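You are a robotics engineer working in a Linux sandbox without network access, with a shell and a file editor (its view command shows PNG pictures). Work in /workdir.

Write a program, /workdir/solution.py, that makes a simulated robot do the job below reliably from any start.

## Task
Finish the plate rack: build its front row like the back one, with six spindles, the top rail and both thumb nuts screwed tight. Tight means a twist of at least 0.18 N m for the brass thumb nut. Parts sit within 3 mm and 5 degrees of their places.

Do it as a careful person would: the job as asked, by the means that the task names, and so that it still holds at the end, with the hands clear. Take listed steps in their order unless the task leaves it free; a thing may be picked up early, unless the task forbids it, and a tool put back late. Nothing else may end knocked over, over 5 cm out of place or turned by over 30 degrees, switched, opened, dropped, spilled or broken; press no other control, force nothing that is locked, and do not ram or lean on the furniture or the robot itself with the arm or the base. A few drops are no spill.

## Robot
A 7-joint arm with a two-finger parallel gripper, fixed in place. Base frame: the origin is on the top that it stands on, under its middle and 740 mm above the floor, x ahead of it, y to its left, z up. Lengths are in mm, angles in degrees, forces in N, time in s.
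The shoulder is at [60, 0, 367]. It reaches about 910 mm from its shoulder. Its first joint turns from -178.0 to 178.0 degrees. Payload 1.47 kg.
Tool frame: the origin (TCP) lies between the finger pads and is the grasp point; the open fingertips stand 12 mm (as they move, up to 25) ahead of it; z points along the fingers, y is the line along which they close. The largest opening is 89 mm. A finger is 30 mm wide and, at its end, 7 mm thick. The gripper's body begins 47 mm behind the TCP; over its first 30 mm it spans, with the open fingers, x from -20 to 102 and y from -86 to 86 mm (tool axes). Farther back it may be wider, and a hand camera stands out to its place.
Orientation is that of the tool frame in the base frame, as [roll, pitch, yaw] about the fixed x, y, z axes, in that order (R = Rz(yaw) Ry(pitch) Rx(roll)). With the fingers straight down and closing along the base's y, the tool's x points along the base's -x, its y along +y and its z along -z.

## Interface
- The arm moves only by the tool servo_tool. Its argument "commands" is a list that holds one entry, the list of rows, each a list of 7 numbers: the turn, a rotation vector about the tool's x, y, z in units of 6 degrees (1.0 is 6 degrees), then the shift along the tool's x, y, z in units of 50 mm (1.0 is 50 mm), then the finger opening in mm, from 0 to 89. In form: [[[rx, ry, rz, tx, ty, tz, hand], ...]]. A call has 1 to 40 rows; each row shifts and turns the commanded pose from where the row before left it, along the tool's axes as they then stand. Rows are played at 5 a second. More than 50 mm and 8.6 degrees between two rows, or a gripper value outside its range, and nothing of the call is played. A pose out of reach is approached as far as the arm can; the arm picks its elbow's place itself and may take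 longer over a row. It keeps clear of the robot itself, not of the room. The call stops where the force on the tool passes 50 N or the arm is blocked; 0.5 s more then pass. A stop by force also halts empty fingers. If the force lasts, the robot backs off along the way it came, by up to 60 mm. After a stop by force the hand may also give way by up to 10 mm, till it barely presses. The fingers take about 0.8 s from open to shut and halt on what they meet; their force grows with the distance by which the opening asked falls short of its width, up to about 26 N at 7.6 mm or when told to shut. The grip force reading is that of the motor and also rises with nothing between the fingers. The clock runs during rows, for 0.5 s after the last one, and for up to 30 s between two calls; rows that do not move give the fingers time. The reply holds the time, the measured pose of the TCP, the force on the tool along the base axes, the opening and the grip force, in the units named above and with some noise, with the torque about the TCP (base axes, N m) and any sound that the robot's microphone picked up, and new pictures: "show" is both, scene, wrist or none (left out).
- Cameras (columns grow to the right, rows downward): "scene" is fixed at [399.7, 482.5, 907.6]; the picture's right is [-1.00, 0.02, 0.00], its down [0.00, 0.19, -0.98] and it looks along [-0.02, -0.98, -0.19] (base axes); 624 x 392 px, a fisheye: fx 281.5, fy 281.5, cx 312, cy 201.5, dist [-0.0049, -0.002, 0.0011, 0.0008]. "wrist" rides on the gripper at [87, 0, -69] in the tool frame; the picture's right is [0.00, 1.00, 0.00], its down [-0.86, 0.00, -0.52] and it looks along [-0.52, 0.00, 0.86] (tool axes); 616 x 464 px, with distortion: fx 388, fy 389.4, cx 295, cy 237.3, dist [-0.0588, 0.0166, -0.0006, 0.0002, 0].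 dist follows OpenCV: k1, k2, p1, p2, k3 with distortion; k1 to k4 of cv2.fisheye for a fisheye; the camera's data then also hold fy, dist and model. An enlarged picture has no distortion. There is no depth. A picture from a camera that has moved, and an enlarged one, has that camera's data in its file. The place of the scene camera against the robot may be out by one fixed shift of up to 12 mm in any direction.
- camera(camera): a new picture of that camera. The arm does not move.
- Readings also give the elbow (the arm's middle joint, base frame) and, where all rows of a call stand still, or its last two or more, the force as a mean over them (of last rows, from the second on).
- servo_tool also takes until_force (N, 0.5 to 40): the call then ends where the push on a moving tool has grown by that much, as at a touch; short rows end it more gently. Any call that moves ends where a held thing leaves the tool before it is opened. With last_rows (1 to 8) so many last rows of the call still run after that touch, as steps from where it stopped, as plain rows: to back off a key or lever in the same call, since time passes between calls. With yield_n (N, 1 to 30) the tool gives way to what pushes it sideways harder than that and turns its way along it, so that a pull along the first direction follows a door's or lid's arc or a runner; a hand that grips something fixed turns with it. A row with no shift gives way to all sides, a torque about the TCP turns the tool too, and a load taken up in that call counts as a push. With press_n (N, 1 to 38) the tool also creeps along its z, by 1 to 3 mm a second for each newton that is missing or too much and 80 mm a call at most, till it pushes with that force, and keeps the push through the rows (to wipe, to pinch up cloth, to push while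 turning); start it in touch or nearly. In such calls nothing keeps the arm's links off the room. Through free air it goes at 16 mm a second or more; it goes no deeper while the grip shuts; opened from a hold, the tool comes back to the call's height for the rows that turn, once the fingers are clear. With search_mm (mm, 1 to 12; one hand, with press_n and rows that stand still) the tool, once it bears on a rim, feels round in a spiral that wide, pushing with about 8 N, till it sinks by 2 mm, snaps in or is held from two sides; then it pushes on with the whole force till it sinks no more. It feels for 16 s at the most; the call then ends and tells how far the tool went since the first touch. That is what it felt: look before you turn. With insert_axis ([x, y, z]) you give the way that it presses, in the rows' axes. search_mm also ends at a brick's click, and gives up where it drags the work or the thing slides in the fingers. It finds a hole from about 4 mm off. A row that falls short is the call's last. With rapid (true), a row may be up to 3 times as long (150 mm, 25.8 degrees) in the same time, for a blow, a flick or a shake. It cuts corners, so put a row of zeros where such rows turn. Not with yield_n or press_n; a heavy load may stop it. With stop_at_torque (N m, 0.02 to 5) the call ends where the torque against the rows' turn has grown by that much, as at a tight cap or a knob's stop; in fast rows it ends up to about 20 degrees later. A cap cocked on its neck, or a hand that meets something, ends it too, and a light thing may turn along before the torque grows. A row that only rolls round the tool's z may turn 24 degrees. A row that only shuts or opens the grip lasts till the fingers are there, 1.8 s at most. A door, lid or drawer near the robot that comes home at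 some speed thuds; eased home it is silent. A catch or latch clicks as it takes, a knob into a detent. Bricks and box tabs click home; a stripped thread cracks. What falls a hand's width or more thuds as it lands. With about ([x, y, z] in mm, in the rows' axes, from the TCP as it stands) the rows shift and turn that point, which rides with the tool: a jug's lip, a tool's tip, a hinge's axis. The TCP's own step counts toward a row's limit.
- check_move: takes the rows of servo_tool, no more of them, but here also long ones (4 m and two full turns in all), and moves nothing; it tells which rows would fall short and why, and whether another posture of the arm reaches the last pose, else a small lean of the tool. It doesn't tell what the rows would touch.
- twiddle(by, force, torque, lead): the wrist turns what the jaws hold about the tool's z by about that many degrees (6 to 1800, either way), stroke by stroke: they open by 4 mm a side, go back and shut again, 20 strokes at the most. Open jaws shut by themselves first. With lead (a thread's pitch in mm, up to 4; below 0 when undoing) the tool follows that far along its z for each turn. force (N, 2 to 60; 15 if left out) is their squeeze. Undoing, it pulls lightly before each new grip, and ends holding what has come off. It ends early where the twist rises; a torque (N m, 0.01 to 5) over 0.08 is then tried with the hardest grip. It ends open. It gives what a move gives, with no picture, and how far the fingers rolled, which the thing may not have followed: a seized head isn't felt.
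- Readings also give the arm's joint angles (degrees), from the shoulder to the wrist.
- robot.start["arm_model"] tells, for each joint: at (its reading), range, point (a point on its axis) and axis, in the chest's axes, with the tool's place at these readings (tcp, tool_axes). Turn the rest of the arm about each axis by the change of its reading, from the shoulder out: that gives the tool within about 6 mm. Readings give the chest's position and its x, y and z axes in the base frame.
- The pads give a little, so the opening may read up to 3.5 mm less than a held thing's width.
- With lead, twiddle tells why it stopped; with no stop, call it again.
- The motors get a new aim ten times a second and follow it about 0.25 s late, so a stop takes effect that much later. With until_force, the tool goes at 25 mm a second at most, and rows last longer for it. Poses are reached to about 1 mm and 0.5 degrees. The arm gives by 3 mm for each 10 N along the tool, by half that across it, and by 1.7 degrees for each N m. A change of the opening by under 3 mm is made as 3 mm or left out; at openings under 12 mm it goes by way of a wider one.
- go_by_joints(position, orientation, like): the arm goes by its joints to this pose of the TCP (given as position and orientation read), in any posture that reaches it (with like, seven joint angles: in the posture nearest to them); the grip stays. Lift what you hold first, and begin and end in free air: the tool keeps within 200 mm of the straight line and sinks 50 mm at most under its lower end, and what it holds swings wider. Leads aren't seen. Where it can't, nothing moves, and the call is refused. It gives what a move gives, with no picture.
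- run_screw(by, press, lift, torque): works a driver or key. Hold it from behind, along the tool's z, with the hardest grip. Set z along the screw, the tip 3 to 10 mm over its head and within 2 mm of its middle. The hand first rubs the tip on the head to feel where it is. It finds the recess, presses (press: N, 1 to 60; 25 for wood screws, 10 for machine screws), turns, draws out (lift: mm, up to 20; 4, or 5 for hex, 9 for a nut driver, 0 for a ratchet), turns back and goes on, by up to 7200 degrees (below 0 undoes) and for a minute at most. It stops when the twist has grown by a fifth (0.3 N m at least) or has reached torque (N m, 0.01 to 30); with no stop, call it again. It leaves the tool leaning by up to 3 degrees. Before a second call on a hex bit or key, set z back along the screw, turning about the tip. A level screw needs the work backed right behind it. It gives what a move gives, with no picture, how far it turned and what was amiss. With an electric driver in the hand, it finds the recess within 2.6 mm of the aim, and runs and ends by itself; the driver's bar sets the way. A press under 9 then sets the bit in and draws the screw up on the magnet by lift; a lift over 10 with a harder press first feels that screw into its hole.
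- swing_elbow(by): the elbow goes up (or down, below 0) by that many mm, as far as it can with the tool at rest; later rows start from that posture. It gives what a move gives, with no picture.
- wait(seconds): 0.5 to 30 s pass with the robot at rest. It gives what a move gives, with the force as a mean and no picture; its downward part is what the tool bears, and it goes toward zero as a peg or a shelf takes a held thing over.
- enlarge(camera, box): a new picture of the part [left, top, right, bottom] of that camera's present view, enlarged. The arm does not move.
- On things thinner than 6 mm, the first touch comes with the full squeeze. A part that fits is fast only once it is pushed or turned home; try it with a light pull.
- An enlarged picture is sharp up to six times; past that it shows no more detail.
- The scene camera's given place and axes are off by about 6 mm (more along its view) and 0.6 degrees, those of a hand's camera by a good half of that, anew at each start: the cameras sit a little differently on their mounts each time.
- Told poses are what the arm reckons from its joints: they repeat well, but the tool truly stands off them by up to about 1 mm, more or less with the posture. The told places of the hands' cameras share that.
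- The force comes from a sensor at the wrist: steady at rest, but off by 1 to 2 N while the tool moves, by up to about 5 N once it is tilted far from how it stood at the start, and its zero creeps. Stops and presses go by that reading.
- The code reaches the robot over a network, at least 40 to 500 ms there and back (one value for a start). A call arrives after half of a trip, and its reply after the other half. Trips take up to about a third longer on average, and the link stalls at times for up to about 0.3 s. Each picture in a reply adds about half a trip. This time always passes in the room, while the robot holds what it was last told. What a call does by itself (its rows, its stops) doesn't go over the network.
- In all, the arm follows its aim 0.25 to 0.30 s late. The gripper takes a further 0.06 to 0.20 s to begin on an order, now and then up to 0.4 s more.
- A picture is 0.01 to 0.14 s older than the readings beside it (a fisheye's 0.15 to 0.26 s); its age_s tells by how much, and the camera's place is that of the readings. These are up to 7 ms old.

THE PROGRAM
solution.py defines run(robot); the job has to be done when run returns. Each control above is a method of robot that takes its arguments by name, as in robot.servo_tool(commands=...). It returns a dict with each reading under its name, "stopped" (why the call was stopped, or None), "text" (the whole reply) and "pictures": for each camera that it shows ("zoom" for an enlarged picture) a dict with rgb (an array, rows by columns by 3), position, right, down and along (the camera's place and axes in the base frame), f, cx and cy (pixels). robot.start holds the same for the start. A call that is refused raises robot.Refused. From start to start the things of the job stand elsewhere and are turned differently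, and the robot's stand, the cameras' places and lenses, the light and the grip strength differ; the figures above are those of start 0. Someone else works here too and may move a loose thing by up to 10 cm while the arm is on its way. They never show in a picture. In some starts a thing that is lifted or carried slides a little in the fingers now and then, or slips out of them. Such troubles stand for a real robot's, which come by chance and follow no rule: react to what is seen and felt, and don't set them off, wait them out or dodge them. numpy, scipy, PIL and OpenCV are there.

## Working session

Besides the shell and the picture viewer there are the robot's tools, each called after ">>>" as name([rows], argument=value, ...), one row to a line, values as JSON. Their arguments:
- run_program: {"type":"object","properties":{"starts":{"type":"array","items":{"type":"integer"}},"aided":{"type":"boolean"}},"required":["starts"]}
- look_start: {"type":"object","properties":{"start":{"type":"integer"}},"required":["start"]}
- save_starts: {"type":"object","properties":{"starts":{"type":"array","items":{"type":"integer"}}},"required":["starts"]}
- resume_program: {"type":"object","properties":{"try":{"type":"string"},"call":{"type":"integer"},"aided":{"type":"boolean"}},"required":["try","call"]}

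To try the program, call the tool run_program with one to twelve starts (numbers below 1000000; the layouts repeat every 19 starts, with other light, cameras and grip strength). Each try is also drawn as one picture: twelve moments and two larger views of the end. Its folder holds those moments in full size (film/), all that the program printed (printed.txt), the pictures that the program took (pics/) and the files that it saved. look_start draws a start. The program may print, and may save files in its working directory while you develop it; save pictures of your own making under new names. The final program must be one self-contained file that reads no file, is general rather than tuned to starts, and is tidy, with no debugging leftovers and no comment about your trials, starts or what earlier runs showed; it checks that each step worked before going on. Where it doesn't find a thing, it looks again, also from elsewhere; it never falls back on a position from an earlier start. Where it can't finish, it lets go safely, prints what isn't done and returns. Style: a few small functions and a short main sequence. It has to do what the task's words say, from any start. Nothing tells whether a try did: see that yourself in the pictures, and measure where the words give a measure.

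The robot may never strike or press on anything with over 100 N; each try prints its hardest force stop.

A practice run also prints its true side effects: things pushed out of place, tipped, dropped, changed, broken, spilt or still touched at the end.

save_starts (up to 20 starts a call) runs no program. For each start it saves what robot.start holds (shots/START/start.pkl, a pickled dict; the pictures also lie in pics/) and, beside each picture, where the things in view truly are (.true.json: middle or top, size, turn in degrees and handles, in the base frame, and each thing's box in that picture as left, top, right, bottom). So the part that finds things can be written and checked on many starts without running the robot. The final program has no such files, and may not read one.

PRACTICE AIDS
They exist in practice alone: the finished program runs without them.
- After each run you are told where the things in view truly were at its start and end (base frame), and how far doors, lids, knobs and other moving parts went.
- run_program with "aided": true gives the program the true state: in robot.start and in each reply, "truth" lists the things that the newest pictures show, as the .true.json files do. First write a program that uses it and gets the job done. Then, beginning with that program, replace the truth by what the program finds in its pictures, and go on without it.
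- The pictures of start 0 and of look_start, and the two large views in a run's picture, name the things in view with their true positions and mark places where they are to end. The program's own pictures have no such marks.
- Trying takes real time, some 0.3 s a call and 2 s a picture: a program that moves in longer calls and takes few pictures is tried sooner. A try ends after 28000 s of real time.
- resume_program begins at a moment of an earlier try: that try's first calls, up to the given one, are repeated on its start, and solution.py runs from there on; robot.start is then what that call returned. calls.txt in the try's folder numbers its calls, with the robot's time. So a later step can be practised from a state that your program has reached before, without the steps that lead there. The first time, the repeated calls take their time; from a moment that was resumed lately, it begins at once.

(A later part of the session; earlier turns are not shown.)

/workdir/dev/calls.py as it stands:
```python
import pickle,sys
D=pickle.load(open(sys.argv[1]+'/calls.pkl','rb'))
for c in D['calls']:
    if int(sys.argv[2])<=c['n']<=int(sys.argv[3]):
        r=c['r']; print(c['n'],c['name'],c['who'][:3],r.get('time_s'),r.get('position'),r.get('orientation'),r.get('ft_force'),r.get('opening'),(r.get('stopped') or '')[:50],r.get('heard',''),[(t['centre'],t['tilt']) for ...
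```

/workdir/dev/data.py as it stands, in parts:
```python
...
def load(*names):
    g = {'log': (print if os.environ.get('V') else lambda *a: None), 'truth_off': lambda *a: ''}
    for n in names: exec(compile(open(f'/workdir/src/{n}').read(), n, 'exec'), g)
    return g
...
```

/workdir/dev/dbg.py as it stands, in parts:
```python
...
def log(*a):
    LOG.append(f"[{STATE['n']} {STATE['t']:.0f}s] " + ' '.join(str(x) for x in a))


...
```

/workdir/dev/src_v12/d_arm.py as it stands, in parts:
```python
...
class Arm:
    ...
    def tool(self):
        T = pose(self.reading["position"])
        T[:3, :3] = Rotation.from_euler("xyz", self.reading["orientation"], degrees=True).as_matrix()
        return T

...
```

>>> run_program(starts=[224,225,226,227,228,229,230,231,232,233,234,235], aided=true)

```text
start 224: the program ran to its end; ended at 1562 s after 828 calls; force stops 0; side effects: none; picture: runs/061_start224/film.png
truly, at the start (base frame, mm): plate rack middle [585.0, 88.0, 231.0], turned 87.0 degrees; maple spindle middle [646.0, -156.0, 220.0], turned 87.0 degrees; maple spindle middle [576.0, -152.0, 220.0], turned 87.0 degrees; maple spindle middle [506.0, -148.0, 220.0], turned 87.0 degrees; maple spindle middle [674.0, 323.0, 220.0], turned 87.0 degrees; maple spindle middle [604.0, 327.0, 220.0], turned 87.0 degrees; maple spindle middle [534.0, 331.0, 220.0], turned 87.0 degrees; walnut top rail middle [740.0, 79.0, 153.0], turned 87.0 degrees; brass thumb nut middle [721.0, -161.0, 142.0], turned 87.0 degrees; brass thumb nut middle [749.0, 319.0, 142.0], turned 87.0 degrees
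truly, at the end (base frame, mm): plate rack middle [585.0, 88.0, 231.0], turned 87.0 degrees; maple spindle middle [641.0, 21.0, 224.0], turned 131.0 degrees; maple spindle middle [643.0, 63.0, 224.0], turned 132.0 degrees; maple spindle middle [638.0, -20.0, 224.0], turned 71.0 degrees; maple spindle middle [648.0, 147.0, 224.0], turned 82.0 degrees; maple spindle middle [646.0, 105.0, 224.0], turned 86.0 degrees; maple spindle middle [651.0, 189.0, 224.0], turned 72.0 degrees; walnut top rail middle [644.0, 85.0, 303.0], turned 87.0 degrees; brass thumb nut middle [636.0, -62.0, 320.0], turned 83.0 degrees; brass thumb nut middle [653.0, 231.0, 320.0], turned -178.0 degrees; plate rack kit board middle [620.0, 86.0, 139.0], turned 87.0 degrees
Trouble: the fingers are empty.
Trouble: the fingers are empty.
The front row is built and both thumb nuts are tight.
end 828 1561.6

start 225: the program ran to its end; ended at 1377 s after 772 calls; force stops 0; side effects: plate nut2 was dropped, not set down; picture: runs/061_start225/film.png
truly, at the start (base frame, mm): plate rack middle [550.0, 68.0, 111.0], turned -135.0 degrees; maple spindle middle [665.0, 292.0, 100.0], turned -135.0 degrees; maple spindle middle [714.0, 243.0, 100.0], turned -135.0 degrees; maple spindle middle [764.0, 194.0, 100.0], turned -135.0 degrees; maple spindle middle [328.0, -50.0, 100.0], turned -135.0 degrees; maple spindle middle [378.0, -99.0, 100.0], turned -135.0 degrees; maple spindle middle [427.0, -148.0, 100.0], turned -135.0 degrees; walnut top rail middle [439.0, 177.0, 33.0], turned -135.0 degrees; brass thumb nut middle [611.0, 345.0, 22.0], turned -135.0 degrees; brass thumb nut middle [274.0, 3.0, 22.0], turned -135.0 degrees; plate rack kit board middle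 [525.0, 93.0, 19.0], turned -135.0 degrees
truly, at the end (base frame, mm): plate rack middle [549.0, 68.0, 111.0], turned -135.0 degrees; maple spindle middle [551.0, 155.0, 104.0], turned -167.0 degrees; maple spindle middle [521.0, 125.0, 104.0], turned -162.0 degrees; maple spindle middle [580.0, 185.0, 104.0], turned -149.0 degrees; maple spindle middle [462.0, 65.0, 104.0], turned -78.0 degrees; maple spindle middle [492.0, 95.0, 104.0], turned -121.0 degrees; maple spindle middle [433.0, 35.0, 104.0], turned -104.0 degrees; walnut top rail middle [507.0, 110.0, 183.0], turned -134.0 degrees; brass thumb nut middle [609.0, 215.0, 200.0], turned -151.0 degrees; brass thumb nut middle [403.0, 5.0, 200.0], turned 103.0 degrees; plate rack kit board middle [525.0, 93.0, 19.0], turned -135.0 degrees
Trouble: the fingers are empty.
Trouble: the fingers are empty.
Trouble: the fingers are empty.
Trouble: the fingers are empty.
The front row is built and both thumb nuts are tight.
end 772 1377.3

start 226: the program ran to its end; ended at 1189 s after 663 calls; force stops 0; side effects: none; picture: runs/061_start226/film.png
truly, at the start (base frame, mm): plate rack middle [414.0, 417.0, 111.0], turned -89.0 degrees; maple spindle middle [335.0, 656.0, 100.0], turned -89.0 degrees; maple spindle middle [405.0, 657.0, 100.0], turned -89.0 degrees; maple spindle middle [475.0, 658.0, 100.0], turned -89.0 degrees; maple spindle middle [343.0, 176.0, 100.0], turned -89.0 degrees; maple spindle middle [413.0, 177.0, 100.0], turned -89.0 degrees; maple spindle middle [483.0, 178.0, 100.0], turned -89.0 degrees; walnut top rail middle [259.0, 415.0, 33.0], turned -89.0 degrees; brass thumb nut middle [276.0, 636.0, 22.0], turned 37.0 degrees; brass thumb nut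 middle [268.0, 175.0, 22.0], turned -89.0 degrees; plate rack kit board middle [379.0, 417.0, 19.0], turned -89.0 degrees
truly, at the end (base frame, mm): plate rack middle [413.0, 418.0, 111.0], turned -89.0 degrees; maple spindle middle [352.0, 480.0, 104.0], turned -103.0 degrees; maple spindle middle [353.0, 438.0, 104.0], turned -179.0 degrees; maple spindle middle [352.0, 522.0, 104.0], turned -119.0 degrees; maple spindle middle [354.0, 354.0, 104.0], turned -79.0 degrees; maple spindle middle [354.0, 396.0, 104.0], turned -75.0 degrees; maple spindle middle [355.0, 312.0, 104.0], turned -58.0 degrees; walnut top rail middle [354.0, 417.0, 183.0], turned -89.0 degrees; brass thumb nut middle [351.0, 563.0, 200.0], turned 20.0 degrees; brass thumb nut middle [113.0, 40.0, 13.0], turned -117.0 degrees
Trouble: the fingers are empty.
Trouble: the fallen thumb nut is out of reach.
Trouble: the arm was stopped: out of reach, approached as far as the arm can.
Trouble: the fallen thumb nut is out of reach.
Trouble: the fallen thumb nut is out of reach.
Trouble: the fallen thumb nut is out of reach.
Stopped, because 6 attempts failed. Not done: putting on the second nut, tightening the second nut, the last look at the rack.
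end 663 1189.2

start 227: the program ran to its end; ended at 1364 s after 697 calls; force stops 0; side effects: none; picture: runs/061_start227/film.png
truly, at the start (base frame, mm): plate rack middle [344.0, 158.0, 111.0], turned -89.0 degrees; maple spindle middle [266.0, 398.0, 100.0], turned -89.0 degrees; maple spindle middle [336.0, 398.0, 100.0], turned -89.0 degrees; maple spindle middle [406.0, 399.0, 100.0], turned -89.0 degrees; maple spindle middle [271.0, -82.0, 100.0], turned -89.0 degrees; maple spindle middle [341.0, -82.0, 100.0], turned -89.0 degrees; maple spindle middle [411.0, -81.0, 100.0], turned -89.0 degrees; walnut top rail middle [189.0, 157.0, 33.0], turned -89.0 degrees; brass thumb nut middle [198.0, 412.0, 22.0], turned 54.0 degrees; brass thumb nut middle [196.0, -83.0, 22.0], turned -89.0 degrees; plate rack kit board middle [309.0, 158.0, 19.0], turned -89.0 degrees
truly, at the end (base frame, mm): plate rack middle [344.0, 158.0, 111.0], turned -89.0 degrees; maple spindle middle [283.0, 221.0, 104.0], turned -104.0 degrees; maple spindle middle [283.0, 179.0, 104.0], turned -104.0 degrees; maple spindle middle [283.0, 263.0, 104.0], turned -89.0 degrees; maple spindle middle [299.0, 110.0, 119.0], turned -49.0 degrees; maple spindle middle [283.0, 139.0, 104.0], turned -45.0 degrees; maple spindle middle [285.0, 95.0, 104.0], turned -31.0 degrees; walnut top rail middle [189.0, 157.0, 33.0], turned -89.0 degrees; brass thumb nut middle [198.0, 412.0, 22.0], turned 54.0 degrees; brass thumb nut middle [196.0, -83.0, 22.0], turned -89.0 degrees; plate rack kit board middle [309.0, 158.0, 19.0], turned -89.0 degrees
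Trouble: the fingers are empty.
Trouble: the fallen spindle is out of reach.
Trouble: the fallen spindle is out of reach.
Trouble: the fallen spindle is out of reach.
Trouble: the fallen spindle is out of reach.
Trouble: the fallen spindle is out of reach.
Trouble: the fallen spindle is out of reach.
Trouble: the fallen spindle is out of reach.
Stopped, because 6 attempts failed. Not done: spindle 6, checking the spindles, the top rail, putting on the first nut, tightening the first nut, putting on the second nut, tightening the second nut, the last look at the rack.
end 697 1364.1

start 228: the program ran to its end; ended at 1395 s after 865 calls; force stops 0; side effects: none; picture: runs/061_start228/film.png
truly, at the start (base frame, mm): plate rack middle [574.0, 78.0, 231.0], turned 90.0 degrees; maple spindle middle [648.0, -163.0, 220.0], turned 90.0 degrees; maple spindle middle [578.0, -162.0, 220.0], turned 90.0 degrees; maple spindle middle [508.0, -162.0, 220.0], turned 90.0 degrees; maple spindle middle [650.0, 317.0, 220.0], turned 90.0 degrees; maple spindle middle [580.0, 318.0, 220.0], turned 90.0 degrees; maple spindle middle [510.0, 318.0, 220.0], turned 90.0 degrees; walnut top rail middle [729.0, 77.0, 153.0], turned 90.0 degrees; brass thumb nut middle [723.0, -163.0, 142.0], turned 90.0 degrees; brass thumb nut middle [725.0, 317.0, 142.0], turned 90.0 degrees
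truly, at the end (base frame, mm): plate rack middle [574.0, 77.0, 231.0], turned 90.0 degrees; maple spindle middle [634.0, 14.0, 224.0], turned 135.0 degrees; maple spindle middle [634.0, 56.0, 224.0], turned 135.0 degrees; maple spindle middle [634.0, 182.0, 224.0], turned 35.0 degrees; maple spindle middle [634.0, 98.0, 224.0], turned 90.0 degrees; maple spindle middle [634.0, 140.0, 224.0], turned 90.0 degrees; walnut top rail middle [634.0, 77.0, 303.0], turned 90.0 degrees; brass thumb nut middle [534.0, 189.0, 164.0], turned 116.0 degrees; plate rack kit board middle [609.0, 77.0, 139.0], turned 90.0 degrees
Trouble: the fingers are empty.
Trouble: the spindle is not where it was.
Trouble: the fallen spindle is out of reach.
Trouble: the fingers are empty.
Trouble: the fingers are empty.
Trouble: the fallen thumb nut is out of reach.
Trouble: the fallen thumb nut is out of reach.
Trouble: the fallen thumb nut is out of reach.
Trouble: the fallen thumb nut is out of reach.
Stopped, because 6 attempts failed. Not done: putting on the second nut, tightening the second nut, the last look at the rack.
end 865 1394.8

start 229: the program ran to its end; ended at 1939 s after 1094 calls; force stops 0; side effects: none; picture: runs/061_start229/film.png
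truly, at the start (base frame, mm): plate rack middle [562.0, 88.0, 231.0], turned 91.0 degrees; maple spindle middle [639.0, -152.0, 220.0], turned 91.0 degrees; maple spindle middle [569.0, -152.0, 220.0], turned 91.0 degrees; maple spindle middle [499.0, -153.0, 220.0], turned 91.0 degrees; maple spindle middle [635.0, 328.0, 220.0], turned 91.0 degrees; maple spindle middle [565.0, 328.0, 220.0], turned 91.0 degrees; maple spindle middle [495.0, 327.0, 220.0], turned 91.0 degrees; walnut top rail middle [717.0, 89.0, 153.0], turned 91.0 degrees; brass thumb nut middle [714.0, -151.0, 142.0], turned 91.0 degrees; brass thumb nut middle [710.0, 329.0, 142.0], turned 91.0 degrees
truly, at the end (base frame, mm): plate rack middle [562.0, 87.0, 231.0], turned 90.0 degrees; maple spindle middle [622.0, 25.0, 224.0], turned 135.0 degrees; maple spindle middle [622.0, 67.0, 224.0], turned 135.0 degrees; maple spindle middle [621.0, 151.0, 224.0], turned -124.0 degrees; maple spindle middle [622.0, 109.0, 224.0], turned 90.0 degrees; maple spindle middle [621.0, 193.0, 224.0], turned 105.0 degrees; walnut top rail middle [622.0, 88.0, 303.0], turned 90.0 degrees; brass thumb nut middle [706.0, 336.0, 142.0], turned 1.0 degrees; plate rack kit board middle [597.0, 88.0, 139.0], turned 91.0 degrees
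Trouble: the fingers are empty.
Trouble: the fingers are empty.
Trouble: the fingers are empty.
Trouble: the fingers are empty.
Trouble: the fingers are empty.
Trouble: the fingers are empty.
Trouble: the fingers are empty.
Stopped, because 6 attempts failed. Not done: putting on the second nut, tightening the second nut, the last look at the rack.
end 1094 1938.8

start 230: the program ran to its end; ended at 899 s after 608 calls; force stops 0; side effects: none; picture: runs/061_start230/film.png
truly, at the start (base frame, mm): plate rack middle [358.0, 155.0, 111.0], turned -92.0 degrees; maple spindle middle [292.0, 398.0, 100.0], turned -92.0 degrees; maple spindle middle [362.0, 395.0, 100.0], turned -92.0 degrees; maple spindle middle [432.0, 393.0, 100.0], turned -92.0 degrees; maple spindle middle [275.0, -82.0, 100.0], turned -92.0 degrees; maple spindle middle [344.0, -84.0, 100.0], turned -92.0 degrees; maple spindle middle [414.0, -87.0, 100.0], turned -92.0 degrees; walnut top rail middle [203.0, 161.0, 33.0], turned -92.0 degrees; brass thumb nut middle [200.0, -79.0, 22.0], turned -92.0 degrees; plate rack kit board middle [323.0, 157.0, 19.0], turned -92.0 degrees; cup hinge middle [520.0, 535.0, 22.0], turned -94.0 degrees; cup hinge middle [570.0, 533.0, 22.0], turned -88.0 degrees; cup hinge middle [621.0, 537.0, 22.0], turned -87.0 degrees; cup hinge middle [517.0, 608.0, 22.0], turned -92.0 degrees
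truly, at the end (base frame, mm): plate rack middle [358.0, 155.0, 111.0], turned -92.0 degrees; maple spindle middle [299.0, 179.0, 104.0], turned -107.0 degrees; maple spindle middle [227.0, 27.0, 47.0], turned 117.0 degrees; maple spindle middle [298.0, 137.0, 104.0], turned -47.0 degrees; maple spindle middle [296.0, 95.0, 104.0], turned -48.0 degrees; walnut top rail middle [203.0, 161.0, 33.0], turned -92.0 degrees; brass thumb nut middle [217.0, 401.0, 22.0], turned -92.0 degrees; brass thumb nut middle [200.0, -79.0, 22.0], turned -92.0 degrees; plate rack kit board middle [323.0, 157.0, 19.0], turned -92.0 degrees
Trouble: the fingers are empty.
Trouble: the fallen spindle is out of reach.
Trouble: the fallen spindle is out of reach.
Trouble: the fallen spindle is out of reach.
Trouble: the fallen spindle is out of reach.
Trouble: the fallen spindle is out of reach.
Trouble: the fallen spindle is out of reach.
Trouble: the fallen spindle is out of reach.
Stopped, because 6 attempts failed. Not done: spindle 6, checking the spindles, the top rail, putting on the first nut, tightening the first nut, putting on the second nut, tightening the second nut, the last look at the rack.
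end 608 899.0

start 231: the program ran to its end; ended at 1100 s after 620 calls; force stops 0; side effects: none; picture: runs/061_start231/film.png
truly, at the start (base frame, mm): plate rack middle [350.0, 427.0, 111.0], turned -93.0 degrees; maple spindle middle [289.0, 670.0, 100.0], turned -93.0 degrees; maple spindle middle [359.0, 667.0, 100.0], turned -93.0 degrees; maple spindle middle [428.0, 663.0, 100.0], turned -93.0 degrees; maple spindle middle [262.0, 191.0, 100.0], turned -93.0 degrees; maple spindle middle [332.0, 187.0, 100.0], turned -93.0 degrees; maple spindle middle [402.0, 183.0, 100.0], turned -93.0 degrees; walnut top rail middle [196.0, 435.0, 33.0], turned -93.0 degrees; brass thumb nut middle [214.0, 674.0, 22.0], turned -93.0 degrees; brass thumb nut middle [188.0, 195.0, 22.0], turned -93.0 degrees; plate rack kit board middle [316.0, 429.0, 19.0], turned -93.0 degrees
truly, at the end (base frame, mm): plate rack middle [350.0, 425.0, 111.0], turned -93.0 degrees; maple spindle middle [293.0, 492.0, 104.0], turned -123.0 degrees; maple spindle middle [291.0, 450.0, 104.0], turned -123.0 degrees; maple spindle middle [296.0, 534.0, 104.0], turned -123.0 degrees; maple spindle middle [286.0, 366.0, 104.0], turned -1.0 degrees; maple spindle middle [288.0, 408.0, 104.0], turned -93.0 degrees; maple spindle middle [284.0, 324.0, 104.0], turned -79.0 degrees; walnut top rail middle [289.0, 430.0, 183.0], turned -93.0 degrees; brass thumb nut middle [298.0, 576.0, 200.0], turned -114.0 degrees; brass thumb nut middle [281.0, 282.0, 200.0], turned -67.0 degrees; plate rack kit board middle [316.0, 428.0, 19.0], turned -93.0 degrees
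Trouble: the fingers are empty.
Trouble: the fingers are empty.
The front row is built and both thumb nuts are tight.
end 620 1099.7

start 232: the program ran to its end; ended at 1758 s after 1124 calls; force stops 0; side effects: none; picture: runs/061_start232/film.png
truly, at the start (base frame, mm): plate rack middle [583.0, 180.0, 231.0], turned 91.0 degrees; maple spindle middle [661.0, -59.0, 220.0], turned 91.0 degrees; maple spindle middle [591.0, -60.0, 220.0], turned 91.0 degrees; maple spindle middle [521.0, -61.0, 220.0], turned 91.0 degrees; maple spindle middle [655.0, 421.0, 220.0], turned 91.0 degrees; maple spindle middle [585.0, 420.0, 220.0], turned 91.0 degrees; maple spindle middle [515.0, 419.0, 220.0], turned 91.0 degrees; walnut top rail middle [738.0, 182.0, 153.0], turned 91.0 degrees; brass thumb nut middle [736.0, -58.0, 142.0], turned 91.0 degrees; brass thumb nut middle [730.0, 422.0, 142.0], turned 91.0 degrees; cup hinge middle [328.0, -187.0, 142.0], turned 93.0 degrees; cup hinge middle [380.0, -183.0, 142.0], turned 92.0 degrees; cup hinge middle [430.0, -185.0, 142.0], turned 85.0 degrees; cup hinge middle [330.0, -260.0, 142.0], turned 85.0 degrees; cup hinge middle [381.0, -262.0, 142.0], turned 91.0 degrees; cup hinge middle [433.0, -258.0, 142.0], turned 88.0 degrees
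truly, at the end (base frame, mm): plate rack middle [583.0, 179.0, 231.0], turned 91.0 degrees; maple spindle middle [643.0, 117.0, 224.0], turned 120.0 degrees; maple spindle middle [643.0, 159.0, 224.0], turned 121.0 degrees; maple spindle middle [644.0, 75.0, 224.0], turned 75.0 degrees; maple spindle middle [642.0, 243.0, 224.0], turned -5.0 degrees; maple spindle middle [643.0, 201.0, 224.0], turned 76.0 degrees; maple spindle middle [642.0, 285.0, 224.0], turned 76.0 degrees; walnut top rail middle [643.0, 181.0, 303.0], turned 91.0 degrees; brass thumb nut middle [652.0, 369.0, 142.0], turned -17.0 degrees; plate rack kit board middle [618.0, 180.0, 139.0], turned 91.0 degrees
Trouble: the spindle does not go into its place.
Trouble: the fingers are empty.
Trouble: the fallen thumb nut is out of reach.
Trouble: the fallen thumb nut is out of reach.
Trouble: the fallen thumb nut is out of reach.
Trouble: the fallen thumb nut is out of reach.
Trouble: the fallen thumb nut is out of reach.
Stopped, because 6 attempts failed. Not done: putting on the second nut, tightening the second nut, the last look at the rack.
end 1124 1758.1

start 233: the program ran to its end; ended at 1649 s after 768 calls; force stops 0; side effects: none; picture: runs/061_start233/film.png
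truly, at the start (base frame, mm): plate rack middle [401.0, -331.0, 111.0], turned 180.0 degrees; maple spindle middle [641.0, -257.0, 100.0], turned 180.0 degrees; maple spindle middle [641.0, -327.0, 100.0], turned 180.0 degrees; maple spindle middle [641.0, -397.0, 100.0], turned 180.0 degrees; maple spindle middle [161.0, -255.0, 100.0], turned 180.0 degrees; maple spindle middle [161.0, -325.0, 100.0], turned 180.0 degrees; maple spindle middle [161.0, -395.0, 100.0], turned 180.0 degrees; walnut top rail middle [401.0, -176.0, 33.0], turned 180.0 degrees; brass thumb nut middle [641.0, -182.0, 22.0], turned 180.0 degrees; brass thumb nut middle [161.0, -180.0, 22.0], turned 180.0 degrees
truly, at the end (base frame, mm): plate rack middle [400.0, -330.0, 111.0], turned 180.0 degrees; maple spindle middle [463.0, -270.0, 104.0], turned 165.0 degrees; maple spindle middle [421.0, -270.0, 104.0], turned 165.0 degrees; maple spindle middle [505.0, -270.0, 104.0], turned 166.0 degrees; maple spindle middle [337.0, -270.0, 104.0], turned -70.0 degrees; maple spindle middle [379.0, -270.0, 104.0], turned -146.0 degrees; maple spindle middle [295.0, -270.0, 104.0], turned -150.0 degrees; walnut top rail middle [401.0, -270.0, 183.0], turned 180.0 degrees; brass thumb nut middle [547.0, -271.0, 200.0], turned 161.0 degrees; brass thumb nut middle [253.0, -270.0, 200.0], turned -138.0 degrees; plate rack kit board middle [401.0, -296.0, 19.0], turned 180.0 degrees
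Trouble: the fingers are empty.
Trouble: the fingers are empty.
Trouble: the fingers are empty.
The front row is built and both thumb nuts are tight.
end 768 1649.2

start 234: the program ran to its end; ended at 2256 s after 1538 calls; force stops 0; side effects: plate nut2 on the floor; picture: runs/061_start234/film.png
truly, at the start (base frame, mm): plate rack middle [350.0, 406.0, 111.0], turned -90.0 degrees; maple spindle middle [277.0, 646.0, 100.0], turned -90.0 degrees; maple spindle middle [347.0, 646.0, 100.0], turned -90.0 degrees; maple spindle middle [417.0, 646.0, 100.0], turned -90.0 degrees; maple spindle middle [274.0, 166.0, 100.0], turned -90.0 degrees; maple spindle middle [344.0, 166.0, 100.0], turned -90.0 degrees; maple spindle middle [414.0, 166.0, 100.0], turned -90.0 degrees; walnut top rail middle [195.0, 407.0, 33.0], turned -90.0 degrees; brass thumb nut middle [202.0, 647.0, 22.0], turned -90.0 degrees; brass thumb nut middle [199.0, 167.0, 22.0], turned -90.0 degrees; plate rack kit board middle [315.0, 406.0, 19.0], turned -90.0 degrees
truly, at the end (base frame, mm): plate rack middle [350.0, 406.0, 111.0], turned -90.0 degrees; maple spindle middle [290.0, 469.0, 104.0], turned -120.0 degrees; maple spindle middle [290.0, 427.0, 104.0], turned -120.0 degrees; maple spindle middle [291.0, 511.0, 104.0], turned -104.0 degrees; maple spindle middle [290.0, 301.0, 104.0], turned -76.0 degrees; walnut top rail middle [290.0, 407.0, 183.0], turned -90.0 degrees; brass thumb nut middle [291.0, 553.0, 200.0], turned -107.0 degrees; plate rack kit board middle [315.0, 406.0, 19.0], turned -90.0 degrees
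Trouble: the fingers are empty.
Trouble: the fingers are empty.
Trouble: the fingers are empty.
Trouble: the thumb nut was not found.
Trouble: the fingers are empty.
Trouble: the fingers are empty.
Trouble: the fingers are empty.
Trouble: the thumb nut was not found.
Stopped, because 6 attempts failed. Not done: putting on the second nut, tightening the second nut, the last look at the rack.
end 1538 2255.6

start 235: the program ran to its end; ended at 2571 s after 1437 calls; force stops 0; side effects: plate nut2 on the floor; picture: runs/061_start235/film.png
truly, at the start (base frame, mm): plate rack middle [360.0, 366.0, 111.0], turned -87.0 degrees; maple spindle middle [273.0, 601.0, 100.0], turned -87.0 degrees; maple spindle middle [342.0, 605.0, 100.0], turned -87.0 degrees; maple spindle middle [412.0, 609.0, 100.0], turned -87.0 degrees; maple spindle middle [297.0, 122.0, 100.0], turned -87.0 degrees; maple spindle middle [367.0, 126.0, 100.0], turned -87.0 degrees; maple spindle middle [437.0, 129.0, 100.0], turned -87.0 degrees; walnut top rail middle [205.0, 358.0, 33.0], turned -87.0 degrees; brass thumb nut middle [198.0, 598.0, 22.0], turned -87.0 degrees; brass thumb nut middle [222.0, 118.0, 22.0], turned -87.0 degrees; plate rack kit board middle [325.0, 364.0, 19.0], turned -87.0 degrees
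truly, at the end (base frame, mm): plate rack middle [360.0, 366.0, 111.0], turned -87.0 degrees; maple spindle middle [299.0, 384.0, 104.0], turned -102.0 degrees; maple spindle middle [303.0, 300.0, 104.0], turned -76.0 degrees; maple spindle middle [301.0, 342.0, 104.0], turned -57.0 degrees; maple spindle middle [305.0, 258.0, 104.0], turned -57.0 degrees; walnut top rail middle [300.0, 363.0, 183.0], turned -87.0 degrees; plate rack kit board middle [325.0, 364.0, 19.0], turned -87.0 degrees
Trouble: the fingers are empty.
Trouble: the fingers are empty.
Trouble: the thumb nut was not found.
Trouble: the thumb nut was not found.
Trouble: the thumb nut was not found.
Trouble: the thumb nut was not found.
Trouble: the thumb nut was not found.
Stopped, because 6 attempts failed. Not done: putting on the second nut, tightening the second nut, the last look at the rack.
end 1437 2570.7
```

```bash
cd /workdir; for s in 225 229 234; do echo == $s; grep -E "TROUBLE|DROP|regrasp [0-9]|fallen thumb nut [0-9]|lowered thumb|touched|heard|held thumb" runs/061_start$s/log.txt | sed -e "s/('rail', [^)]*), //" | cut -c1-215 | awk '!/lowered/ || ++n<=30'; done
```

```text
== 225
[247 279s] DROP spindle [ 78. -54. 193.]
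[248 280s] TROUBLE the fingers are empty [ 78. -54. 193.] [('spindle', [123.0, -116.0, 32.0], 30, 87), ('nut', [-241.0, -151.0, 8.0], 0, 0), ('nut', [240.0, -151.0, 8.0], 0, 0)]
[305 350s] regrasp 1.4 1.3 0.9 leans [0, -87] tip at [ -8.    0.  159.6] rest [-240.    65.2    0. ] 0 [-95.  81. -45.]
[474 590s] held thumb nut 0.74 [-0.6 -0.4  0. ] [ 0.   0.4 -0. ] true-seen [0.9 1.  0.1] tilt 1
[477 594s] lowered thumb nut True 4.0 [-0.4, -0.1, 0.0]
[478 597s] lowered thumb nut True -0.8 [-0.4, 0.1, 1.0]
[527 827s]   ! servo_tool ['play', 'play', 'move']  {'heard': 'thud'} [400.2, 5.9, 258.8] 28.3 
[527 827s] DROP thumb nut [149. -63. 245.]
[528 829s] TROUBLE the fingers are empty [149. -63. 245.] [('nut', [-148.0, -60.0, 186.0], -16, 0), ('nut', [166.0, -133.0, 8.0], 3, 0)]
[564 870s] fallen thumb nut 0.78 0.77 tilt 1.3 true-seen [-0.6  0.8 -0.5] tilt 0
[580 900s]   ! servo_tool ['play', 'play', 'move']  {'heard': 'thud'} [395.4, 18.7, 259.6] 28.9 
[580 900s] DROP thumb nut [144. -76. 246.]
[581 903s] TROUBLE the fingers are empty [151. -61. 246.] [('nut', [-148.0, -60.0, 186.0], -16, 0), ('nut', [150.0, -153.0, 8.0], 59, 180)]
[617 944s] fallen thumb nut 0.77 0.79 tilt 179.4 true-seen [-0.1  0.4 -0.3] tilt 180
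[621 952s] regrasp 8.4 5.6 5.3 leans [-45, 25] tip at [10.3  0.   3.6] rest [-239.5  -85.1   39.6] 110 [-36.  45. 103.]
[625 989s] touched -2.384934936059601
[631 1011s] lowered thumb nut True 0.8 [-1.2, 0.6, 2.4]
[662 1049s] fallen thumb nut 0.44 0.36 tilt 90.5 true-seen [-1.3  2.3 -0.6] tilt 105
[666 1055s] regrasp 8.0 2.4 1.5 leans [-15, 48] tip at [ 8.3  0.  18.7] rest [-246.1 -153.6    3.6] 27 [-110.   28.  139.]
[675 1097s]   ! servo_tool ['play', 'play', 'move'] stopped in row 10: the held thing left the tool; the commanded pose is now the measured on {'heard': 'thud'} [669.5, 275.4, 235.4] 0.0 
[675 1097s] TROUBLE the fingers are empty [-231.  -61.  221.] [('nut', [-147.0, -60.0, 186.0], -16, 0), ('nut', [-271.0, -94.0, 8.0], -62, 0)]
[712 1143s] fallen thumb nut 0.8 0.83 tilt 2.5 true-seen [-0.3  0.3 -0.9] tilt 0
[731 1175s] held thumb nut 0.9 [ 0.8 -0.5  0. ] [ 0.   0.3 -0. ] true-seen [-0.5  0.7 -0.3] tilt 1
[738 1185s] lowered thumb nut True 0.5 [-0.1, -0.4, 0.6]
== 229
[253 312s] DROP spindle [ 75. -53. 192.]
[254 314s] TROUBLE the fingers are empty [ 75. -53. 192.] [('spindle', [58.0, -197.0, 23.0], -129, 112), ('nut', [-240.0, -150.0, 8.0], 1, 0), ('nut', [240.0, -150.0, 8.0], 1, 0)]
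[353 462s] regrasp 1.2 1.2 1.0 leans [45, -39] tip at [ -1.8   0.  122.1] rest [-240.2   64.5    0. ] 0 [ -2. 110.  -3.]
[523 710s] held thumb nut 0.93 [-0.   0.1  0. ] [ 0.   0.3 -0. ] true-seen [-0.5  0.1 -0.2] tilt 0
[528 718s] lowered thumb nut True 0.0 [1.1, -0.7, 0.2]
[576 934s]   ! servo_tool ['play', 'play', 'move']  {'heard': 'thud'} [605.9, 226.4, 376.5] 28.8 
[576 934s] DROP thumb nut [139. -45. 243.]
[577 935s] TROUBLE the fingers are empty [139. -45. 242.] [('spindle', [63.0, -60.0, 90.0], 146, 180), ('nut', [-147.0, -61.0, 186.0], -3, 0), ('nut', [226.0, -36.0, 8.0], -146, 0)]
[613 981s] fallen thumb nut 0.67 0.73 tilt 2.1 true-seen [-0.1 -0.2 -0.4] tilt 0
[618 990s] regrasp 7.4 7.1 5.7 leans [45, 45] tip at [ 9.2 -0.9 15.4] rest [ 250.5 -149.5   -0. ] 0 [-68.  35. 102.]
[627 1024s]   ! servo_tool ['play', 'play', 'move'] stopped in row 29: the held thing left the tool; the commanded pose is now the measured on {'heard': 'thud'} [701.3, 340.2, 307.9] 0.0 
[627 1024s] TROUBLE the fingers are empty [ 252. -141.  174.] [('spindle', [63.0, -60.0, 90.0], 146, 180), ('nut', [-147.0, -60.0, 186.0], -3, 0), ('nut', [251.0, -108.0, 8.0], 136, 180)]
[665 1075s] fallen thumb nut 0.69 0.73 tilt 177.8 true-seen [ 0.1  0.9 -0.9] tilt 180
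[669 1082s] regrasp 9.4 3.3 2.3 leans [0, 70] tip at [-10.   0.  15.] rest [243.3 -64.9  39.6] 110 [-103.   56.  143.]
[678 1129s] lowered thumb nut True 5.6 [0.2, -0.4, 1.0]
[679 1131s] lowered thumb nut True 5.5 [0.2, -0.6, 1.6]
[685 1143s] lowered thumb nut True 7.0 [0.7, -0.9, 1.1]
[686 1145s] lowered thumb nut True 6.7 [0.5, -0.2, 1.5]
[692 1157s] lowered thumb nut True 4.2 [0.5, -0.7, 1.1]
[693 1159s] lowered thumb nut True 4.1 [0.6, -0.6, 1.5]
[696 1167s] lowered thumb nut True 5.1 [0.7, -0.9, 1.3]
[697 1169s] lowered thumb nut True 4.9 [0.0, -0.7, 1.3]
[700 1177s] lowered thumb nut True 5.1 [0.1, -0.7, 1.2]
[701 1179s] lowered thumb nut True 4.7 [-0.5, -0.8, 1.0]
[703 1186s] lowered thumb nut True 4.7 [0.3, -0.6, 1.2]
[704 1188s] lowered thumb nut True 4.3 [0.0, -0.7, 2.1]
[706 1194s] lowered thumb nut True 6.4 [1.1, -0.2, 0.8]
[707 1196s] lowered thumb nut True 6.2 [1.3, -0.4, 1.5]
[713 1209s] lowered thumb nut True 1.6 [0.9, -0.5, 1.3]
[745 1255s] fallen thumb nut 0.53 0.36 tilt 109.2 true-seen [-1.6  1.  -2. ] tilt 117
[749 1261s] regrasp 9.8 0.9 0.8 leans [0, 59] tip at [ 7.1  0.  23.6] rest [-253.2 -144.2    6.3] 50 [  95.   45. -133.]
[765 1328s] lowered thumb nut True 4.3 [1.7, -1.7, 1.4]
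[766 1330s] lowered thumb nut True 4.1 [1.3, -1.5, 2.3]
[771 1341s] lowered thumb nut True 5.1 [2.4, -1.5, 1.4]
[772 1343s] lowered thumb nut True 4.8 [1.2, -1.5, 2.6]
[778 1356s] lowered thumb nut True 3.0 [2.2, -1.3, 2.0]
[779 1358s] lowered thumb nut True 2.8 [1.1, -1.0, 2.6]
[811 1401s] fallen thumb nut 0.83 0.86 tilt 2.6 true-seen [ 0.8  0.9 -1.1] tilt 0
[828 1430s]   ! servo_tool ['play', 'play', 'move']  {'heard': 'thud'} [691.8, -24.3, 376.9] 28.4 
[828 1430s] DROP thumb nut [-112. -129.  243.]
[829 1435s] TROUBLE the fingers are empty [144. -47. 238.] [('spindle', [64.0, -60.0, 90.0], 146, 180), ('nut', [-146.0, -60.0, 186.0], -3, 0), ('nut', [-138.0, -147.0, 8.0], -134, 180)]
[866 1481s] fallen thumb nut 0.36 0.4 tilt 104.7 true-seen [ -0.1  -5.6 -11. ] tilt 180
[881 1508s] fallen thumb nut 0.17 0.12 tilt 128.7 true-seen [ 259.  -433.2  145.9] tilt 0
[910 1556s] fallen thumb nut 0.68 0.7 tilt 179.0 true-seen [ 0.2  0.3 -0.3] tilt 180
[914 1562s] regrasp 6.9 5.4 4.5 leans [45, -35] tip at [-11.3   0.    4.7] rest [247.8   3.1  37.8] 100 [-43.  57. -63.]
[923 1622s] lowered thumb nut True 0.4 [0.6, 1.6, -0.1]
[956 1669s] fallen thumb nut 0.56 0.39 tilt 98.5 true-seen [-0.9  1.   0.1] tilt 107
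[960 1675s] regrasp 8.9 4.1 3.4 leans [-15, 57] tip at [ 5.5 -1.2 19.9] rest [ 204.1 -146.     3.6] 27 [-65.  67. 119.]
[966 1713s]   ! servo_tool ['play', 'play', 'move'] stopped in row 8: the held thing left the tool; the commanded pose is now the measured one {'heard': 'thud'} [575.3, 315.0, 322.4] 0.0 
[966 1713s] TROUBLE the fingers are empty [228. -15. 188.] [('spindle', [64.0, -59.0, 90.0], 146, 180), ('nut', [-146.0, -60.0, 186.0], -3, 0), ('nut', [282.0, 21.0, 15.0], -148, 135)]
[1006 1765s] fallen thumb nut 0.61 0.45 tilt 43.5 true-seen [-0.1 -3.   2.7] tilt 135
[1010 1771s] regrasp 3.9 3.5 2.5 leans [15, 58] tip at [10.4 -0.6 15.8] rest [ 250.6 -149.7   -0. ] 0 [-90.  41. 123.]
[1022 1818s] lowered thumb nut True -1.1 [1.3, -0.2, 1.7]
[1043 1845s] TROUBLE the fingers are empty [ 240. -132.  164.] [('spindle', [64.0, -60.0, 90.0], 146, 180), ('nut', [-146.0, -60.0, 186.0], -3, 0), ('nut', [248.0, -146.0, 8.0], -92, 180)]
[1079 1893s] fallen thumb nut 0.71 0.69 tilt 179.5 true-seen [-0.   0.1 -0.8] tilt 180
[1083 1899s] regrasp 6.4 4.8 4.5 leans [45, -35] tip at [-11.3   0.    4.7] rest [-247.7  -13.7   37.8] 100 [ 12. 100.  19.]
[1088 1934s] TROUBLE the fingers are empty [ 250. -140.   89.] [('spindle', [63.0, -60.0, 90.0], 146, 180), ('nut', [-147.0, -61.0, 186.0], -3, 0), ('nut', [248.0, -146.0, 8.0], -89, 180)]
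== 234
[245 270s] DROP spindle [ 79. -55. 192.]
[246 271s] TROUBLE the fingers are empty [ 79. -55. 192.] [('spindle', [122.0, -124.0, 6.0], 73, 90), ('nut', [-240.0, -149.0, 8.0], 0, 0), ('nut', [240.0, -150.0, 8.0], 0, 0)]
[303 338s] regrasp 4.1 4.0 1.8 leans [0, -90] tip at [ -4.5   0.  160. ] rest [-240.    65.4    0. ] 0 [-96.  84. -47.]
[465 552s] TROUBLE the fingers are empty [-240. -150.   28.] [('nut', [-182.0, -164.0, 8.0], -2, 0), ('nut', [240.0, -150.0, 8.0], 0, 0)]
[501 594s] fallen thumb nut 0.84 0.86 tilt 0.6 true-seen [ 0.4 -0.7 -0.5] tilt 0
[517 619s] held thumb nut 0.91 [ 0.2 -0.   0. ] [-0.   0.4  0. ] true-seen [ 0.1 -0.9 -0.1] tilt 0
[521 624s] lowered thumb nut True 0.5 [0.0, 0.1, 0.3]
[566 830s]   ! servo_tool ['play', 'play', 'move']  {'heard': 'thud'} [287.7, 258.5, 258.9] 28.5 
[566 830s] DROP thumb nut [148. -62. 245.]
[567 832s]   ! servo_tool ['play', 'play', 'move']  {'heard': 'thud'} [287.6, 258.5, 258.8] 0.0 
[567 832s] TROUBLE the fingers are empty [148. -62. 245.] [('nut', [-147.0, -59.0, 186.0], -17, 0), ('nut', [25.0, -548.0, -750.0], -123, 98)]
[568 833s]   ! servo_tool ['play', 'play', 'grip']  {'heard': 'thud'} [287.6, 258.5, 258.8] 14.1 
[642 928s] fallen thumb nut 0.05 0.05 tilt 150.3 true-seen [-278.2  -42.6  154.2] tilt 0
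[693 1003s] fallen thumb nut 0.31 0.21 tilt 110.3 true-seen [ -1.7 -99.5 158.9] tilt 0
[705 1025s] fallen thumb nut 0.23 0.22 tilt 32.6 true-seen [-96.1 -75.6 163.8] tilt 0
[750 1089s] TROUBLE the thumb nut was not found [ 63. 176. 325.] [('nut', [-147.0, -60.0, 186.0], -17, 0), ('nut', [64.0, -610.0, -866.0], -48, 180)]
[801 1153s] fallen thumb nut 0.24 0.19 tilt 54.6 true-seen [-171.7  110.2  182.2] tilt 0
[828 1192s] fallen thumb nut 0.09 0.08 tilt 53.8 true-seen [-269.9  318.6  170.1] tilt 0
[894 1283s] fallen thumb nut 0.36 0.23 tilt 63.5 true-seen [-15.  -97.2 153.7] tilt 0
[907 1304s] fallen thumb nut 0.22 0.2 tilt 50.8 true-seen [ -17.8 -129.6  186.6] tilt 0
[957 1372s] regrasp 2.4 2.4 1.5 leans [60, -3] tip at [ 9.6 -0.   3.9] rest [-200.6 -148.9    0. ] 0 [ -1.  49. -12.]
[964 1413s] TROUBLE the fingers are empty [-244.  -58.   50.] [('nut', [-147.0, -59.0, 186.0], -17, 0), ('nut', [64.0, -610.0, -866.0], -48, 180)]
[1002 1457s] fallen thumb nut 0.35 0.17 tilt 91.3 true-seen [-177.8  117.9  175.9] tilt 0
[1029 1497s] fallen thumb nut 0.15 0.08 tilt 141.3 true-seen [  8.3 128.1 173.4] tilt 0
[1044 1519s] fallen thumb nut 0.32 0.17 tilt 106.1 true-seen [-151.2  106.4  168.7] tilt 0
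[1155 1669s] regrasp 11.6 5.7 1.5 leans [-15, 49] tip at [ 8.2  0.  18.8] rest [-248.3 -153.3    3.6] 27 [-87.  40. 132.]
[1160 1696s] TROUBLE the fingers are empty [-29. 135.  25.] [('nut', [-147.0, -60.0, 186.0], -17, 0), ('nut', [63.0, -610.0, -866.0], -48, 180)]
[1197 1741s] fallen thumb nut 0.41 0.17 tilt 98.6 true-seen [  20.4 -149.3  161.1] tilt 0
[1211 1762s] fallen thumb nut 0.13 0.11 tilt 151.0 true-seen [ 76.4 362.7 192.1] tilt 0
[1238 1804s] fallen thumb nut 0.3 0.23 tilt 69.1 true-seen [-151.8   97.5  184.8] tilt 0
[1357 1966s] fallen thumb nut 0.13 0.13 tilt 59.4 true-seen [ 50.2 323.6 152.8] tilt 0
[1361 1972s] regrasp 13.0 1.6 1.1 leans [15, 54] tip at [ 3.3  0.  22.9] rest [-246.  -157.     7.8] 60 [-92.  43. 137.]
[1369 2004s] TROUBLE the fingers are empty [-304.  -80.   42.] [('nut', [-146.0, -59.0, 186.0], -17, 0), ('nut', [64.0, -610.0, -866.0], -48, 180)]
[1408 2049s] fallen thumb nut 0.29 0.14 tilt 107.6 true-seen [-139.1   89.8  172.4] tilt 0
[1434 2089s] fallen thumb nut 0.46 0.21 tilt 64.5 true-seen [ 83.9  60.7 178.3] tilt 0
[1533 2252s] TROUBLE the thumb nut was not found [ 68. 239. 325.] [('nut', [-147.0, -59.0, 186.0], -17, 0), ('nut', [64.0, -610.0, -866.0], -48, 180)]
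```

```bash
cd /workdir && python - <<'E'
import pickle,glob,re
for d in sorted(glob.glob('runs/05[78]*')+glob.glob('runs/061*')):
    try: D=pickle.load(open(d+'/calls.pkl','rb'))
    except: continue
    C={c['n']:c for c in D['calls']}; out=[]
    for l in open(d+'/log.txt'):
        m=re.match(r'\[(\d+) .*\] DROP thumb',l)
        if m:
            n=int(m[1]); prev=[C[k]['r'].get('opening') for k in range(n-1,n-6,-1) if C[k]['r'].get('opening')][0]
            out.append(f"F{n}:{prev}->{C[n]['r']['opening']}")
        m=re.match(r"\[(\d+) .*left the tool.*'heard'",l)
        if m: out.append(f"slip{m[1]}:{'/'.join(C[int(m[1])]['who'][2:5])}")
    print(d[5:],*out)
E
python dev/calls.py runs/061_start225 670 677 | cut -c1-220
```

```text
057_start212 F436:25.2->28.4 F541:26.0->28.8
057_start213 F421:25.3->28.4
057_start214 F415:25.2->28.4 F572:25.2->29.5
057_start215 F422:25.2->28.4 F473:25.9->29.2
057_start216 F406:25.2->28.4 F460:25.9->28.8
057_start217 F419:25.2->28.4
057_start218 F451:25.2->28.4 F616:25.2->28.4
057_start219 F486:25.2->29.7 F540:25.5->28.7
057_start220 F481:25.2->28.4 F645:25.2->29.2
057_start221 F438:26.0->29.2 F512:26.0->29.2
057_start222 F396:25.2->28.4 F454:25.6->28.8 slip613:move/put_on_top/persist
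057_start223 F426:25.7->28.7
058_start213
061_start224 F431:26.0->28.8 F583:25.2->29.6
061_start225 F527:25.2->28.3 F580:26.0->28.9 slip675:move/set_down/set_right
061_start226 F424:25.2->28.4
061_start227
061_start228 F692:26.0->28.9
061_start229 F576:25.6->28.8 slip627:move/set_down/set_right F828:25.6->28.4 slip966:move/set_down/set_right
061_start230
061_start231 F530:25.2->28.6
061_start232 F932:25.3->28.4
061_start233 F543:25.2->28.4 F650:26.0->28.8
061_start234 F566:25.2->28.5
061_start235 F524:25.1->29.6
670 servo_tool ['play', 'play', 'move'] 1086.8 [676.6, 279.1, 91.8] [180.0, 15.1, -45.7] [0.5, -0.1, 0.6] 33.3   [([663.0, 294.0, 50.0], 105)]
671 servo_tool ['play', 'play', 'move'] 1088.0 [675.9, 280.2, 91.0] [180.0, 15.1, -45.7] [0.4, 0.0, 0.5] 33.3   [([663.0, 294.0, 50.0], 105)]
672 servo_tool ['play', 'play', 'move'] 1089.2 [676.1, 279.4, 92.1] [180.0, 15.1, -45.7] [0.4, 0.1, 0.6] 33.3   [([663.0, 294.0, 50.0], 105)]
673 servo_tool ['play', 'play', 'feel_down'] 1092.7 [676.1, 279.6, 64.4] [-179.9, 15.1, -45.7] [0.3, -0.2, 0.7] 33.3   [([663.0, 294.0, 50.0], 105)]
674 servo_tool ['play', 'play', 'grip'] 1094.1 [675.9, 279.7, 64.8] [-179.9, 15.1, -45.7] [1.1, 0.1, 2.0] 25.2   [([662.0, 294.0, 50.0], 105)]
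675 servo_tool ['play', 'play', 'move'] 1096.8 [669.5, 275.4, 235.4] [180.0, 15.1, -45.8] [0.5, -0.5, 0.6] 0.0 stopped in row 10: the held thing left the tool; t thud []
676 servo_tool ['play', 'play', 'grip'] 1098.2 [669.8, 275.8, 235.4] [-179.9, 15.1, -45.7] [0.3, -0.3, 0.8] 14.0   []
677 check_move ['can_reach', '<lambda>', 'way_up'] None None None None None   []
```

```bash
cd /workdir && cp solution.py /tmp/devsol.py && printf 'def run(robot):\n    robot.wait(seconds=2)\n' > solution.py; grep -c SLID runs/061_start2*/log.txt
```

```text
runs/061_start224/log.txt:1
runs/061_start225/log.txt:0
runs/061_start226/log.txt:1
runs/061_start227/log.txt:0
runs/061_start228/log.txt:0
runs/061_start229/log.txt:0
runs/061_start230/log.txt:0
runs/061_start231/log.txt:0
runs/061_start232/log.txt:1
runs/061_start233/log.txt:0
runs/061_start234/log.txt:0
runs/061_start235/log.txt:0
```

>>> resume_program(try="061_start225", call=674)

```text
start 225: the program ran to its end; ended at 1097 s after 1 calls; force stops 0; side effects: plate rack kit is still touched; plate nut2 is still touched; picture: runs/062_start225/film.png
truly, at the start (base frame, mm): plate rack middle [550.0, 68.0, 111.0], turned -135.0 degrees; maple spindle middle [665.0, 292.0, 100.0], turned -135.0 degrees; maple spindle middle [714.0, 243.0, 100.0], turned -135.0 degrees; maple spindle middle [764.0, 194.0, 100.0], turned -135.0 degrees; maple spindle middle [328.0, -50.0, 100.0], turned -135.0 degrees; maple spindle middle [378.0, -99.0, 100.0], turned -135.0 degrees; maple spindle middle [427.0, -148.0, 100.0], turned -135.0 degrees; walnut top rail middle [439.0, 177.0, 33.0], turned -135.0 degrees; brass thumb nut middle [611.0, 345.0, 22.0], turned -135.0 degrees; brass thumb nut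 middle [274.0, 3.0, 22.0], turned -135.0 degrees; plate rack kit board middle [525.0, 93.0, 19.0], turned -135.0 degrees
truly, at the end (base frame, mm): plate rack middle [550.0, 68.0, 111.0], turned -135.0 degrees; maple spindle middle [552.0, 155.0, 104.0], turned -167.0 degrees; maple spindle middle [522.0, 125.0, 104.0], turned -162.0 degrees; maple spindle middle [581.0, 185.0, 104.0], turned -149.0 degrees; maple spindle middle [463.0, 66.0, 104.0], turned -78.0 degrees; maple spindle middle [492.0, 96.0, 104.0], turned -121.0 degrees; maple spindle middle [433.0, 36.0, 104.0], turned -105.0 degrees; walnut top rail middle [508.0, 111.0, 183.0], turned -135.0 degrees; brass thumb nut middle [611.0, 215.0, 200.0], turned -151.0 degrees; brass thumb nut middle [662.0, 294.0, 50.0], turned -160.0 degrees; plate rack kit board middle [525.0, 93.0, 19.0], turned -135.0 degrees; bored cabinet door middle [937.0, 477.0, 10.0], turned -135.0 degrees; cup hinge middle [1008.0, 205.0, 22.0], turned -137.0 degrees; cup hinge middle [1047.0, 171.0, 22.0], turned -134.0 degrees; cup hinge tray middle [1047.0, 169.0, 15.0], turned -135.0 degrees; cup hinge middle [1082.0, 134.0, 22.0], turned -140.0 degrees
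```

>>> resume_program(try="061_start225", call=675)

```text
start 225: the program ran to its end; ended at 1105 s after 1 calls; force stops 0; side effects: plate nut2 is still touched; picture: runs/063_start225/film.png
truly, at the start (base frame, mm): plate rack middle [550.0, 68.0, 111.0], turned -135.0 degrees; maple spindle middle [665.0, 292.0, 100.0], turned -135.0 degrees; maple spindle middle [714.0, 243.0, 100.0], turned -135.0 degrees; maple spindle middle [764.0, 194.0, 100.0], turned -135.0 degrees; maple spindle middle [328.0, -50.0, 100.0], turned -135.0 degrees; maple spindle middle [378.0, -99.0, 100.0], turned -135.0 degrees; maple spindle middle [427.0, -148.0, 100.0], turned -135.0 degrees; walnut top rail middle [439.0, 177.0, 33.0], turned -135.0 degrees; brass thumb nut middle [611.0, 345.0, 22.0], turned -135.0 degrees; brass thumb nut middle [274.0, 3.0, 22.0], turned -135.0 degrees; plate rack kit board middle [525.0, 93.0, 19.0], turned -135.0 degrees
truly, at the end (base frame, mm): plate rack middle [550.0, 68.0, 111.0], turned -135.0 degrees; maple spindle middle [463.0, 66.0, 104.0], turned -78.0 degrees; maple spindle middle [492.0, 96.0, 104.0], turned -121.0 degrees; walnut top rail middle [508.0, 111.0, 183.0], turned -135.0 degrees; brass thumb nut middle [611.0, 215.0, 200.0], turned -151.0 degrees; brass thumb nut middle [616.0, 352.0, 83.0], turned -37.0 degrees; plate rack kit board middle [525.0, 93.0, 19.0], turned -135.0 degrees; bored cabinet door middle [937.0, 477.0, 10.0], turned -135.0 degrees; cup hinge middle [958.0, 152.0, 22.0], turned -140.0 degrees; cup hinge middle [1008.0, 205.0, 22.0], turned -137.0 degrees
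```

```bash
cd /workdir && cat > solution.py <<'E'
import numpy as np
from scipy.spatial.transform import Rotation
def run(robot):
    R=Rotation.from_euler('xyz',robot.start['orientation'],degrees=True).as_matrix()
    up=R.T@np.array([0,0,1.])*18/50
    r=robot.servo_tool(commands=[[[0,0,0,*map(float,up),0]]*10+[[0,0,0,0,0,0,0]]*2]); print(r['position'],r['opening'],r['stopped'])
    r=robot.servo_tool(commands=[[[0,0,0,0,0,0,60]]*3]); print(r['opening'],r.get('heard'))
    robot.wait(seconds=3)
E
```

```text
(no output)
```

>>> resume_program(try="061_start225", call=674)

```text
start 225: the program ran to its end; ended at 1102 s after 3 calls; force stops 0; side effects: plate nut2 was dropped, not set down; picture: runs/064_start225/film.png
truly, at the start (base frame, mm): plate rack middle [550.0, 68.0, 111.0], turned -135.0 degrees; maple spindle middle [665.0, 292.0, 100.0], turned -135.0 degrees; maple spindle middle [714.0, 243.0, 100.0], turned -135.0 degrees; maple spindle middle [764.0, 194.0, 100.0], turned -135.0 degrees; maple spindle middle [328.0, -50.0, 100.0], turned -135.0 degrees; maple spindle middle [378.0, -99.0, 100.0], turned -135.0 degrees; maple spindle middle [427.0, -148.0, 100.0], turned -135.0 degrees; walnut top rail middle [439.0, 177.0, 33.0], turned -135.0 degrees; brass thumb nut middle [611.0, 345.0, 22.0], turned -135.0 degrees; brass thumb nut middle [274.0, 3.0, 22.0], turned -135.0 degrees; plate rack kit board middle [525.0, 93.0, 19.0], turned -135.0 degrees
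truly, at the end (base frame, mm): plate rack middle [550.0, 68.0, 111.0], turned -135.0 degrees; maple spindle middle [552.0, 155.0, 104.0], turned -167.0 degrees; maple spindle middle [522.0, 125.0, 104.0], turned -162.0 degrees; maple spindle middle [581.0, 185.0, 104.0], turned -149.0 degrees; maple spindle middle [463.0, 66.0, 104.0], turned -78.0 degrees; maple spindle middle [492.0, 96.0, 104.0], turned -121.0 degrees; maple spindle middle [433.0, 36.0, 104.0], turned -105.0 degrees; walnut top rail middle [508.0, 111.0, 183.0], turned -135.0 degrees; brass thumb nut middle [611.0, 215.0, 200.0], turned -151.0 degrees; brass thumb nut middle [700.0, 293.0, 27.0], turned -89.0 degrees; plate rack kit board middle [525.0, 93.0, 19.0], turned -135.0 degrees; bored cabinet door middle [937.0, 477.0, 10.0], turned -135.0 degrees
[675.6, 278.6, 244.1] 25.2 None
59.5 thud
```

```bash
cd /workdir && cat > /tmp/tpl.py <<'E'
import numpy as np
from scipy.spatial.transform import Rotation
def run(robot):
    R=Rotation.from_euler('xyz',robot.start['orientation'],degrees=True).as_matrix()
    up=R.T@np.array([0,0,1.])*18/50
    r=robot.servo_tool(commands=[[[0,0,0,*map(float,up),0]]*10+[[0,0,0,0,0,0,0]]*2]); print(r['position'],r['opening'],r['stopped'])
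    for rows in SEQ:
        r=robot.servo_tool(commands=[[[0,0,0,0,0,0,o] for o in rows]]); print(r['time_s'],r['opening'],r.get('heard'),r['stopped'])
    robot.wait(seconds=3)
E
(cat /tmp/tpl.py; echo "SEQ=[[29]*6]") > solution.py
```

```text
(no output)
```

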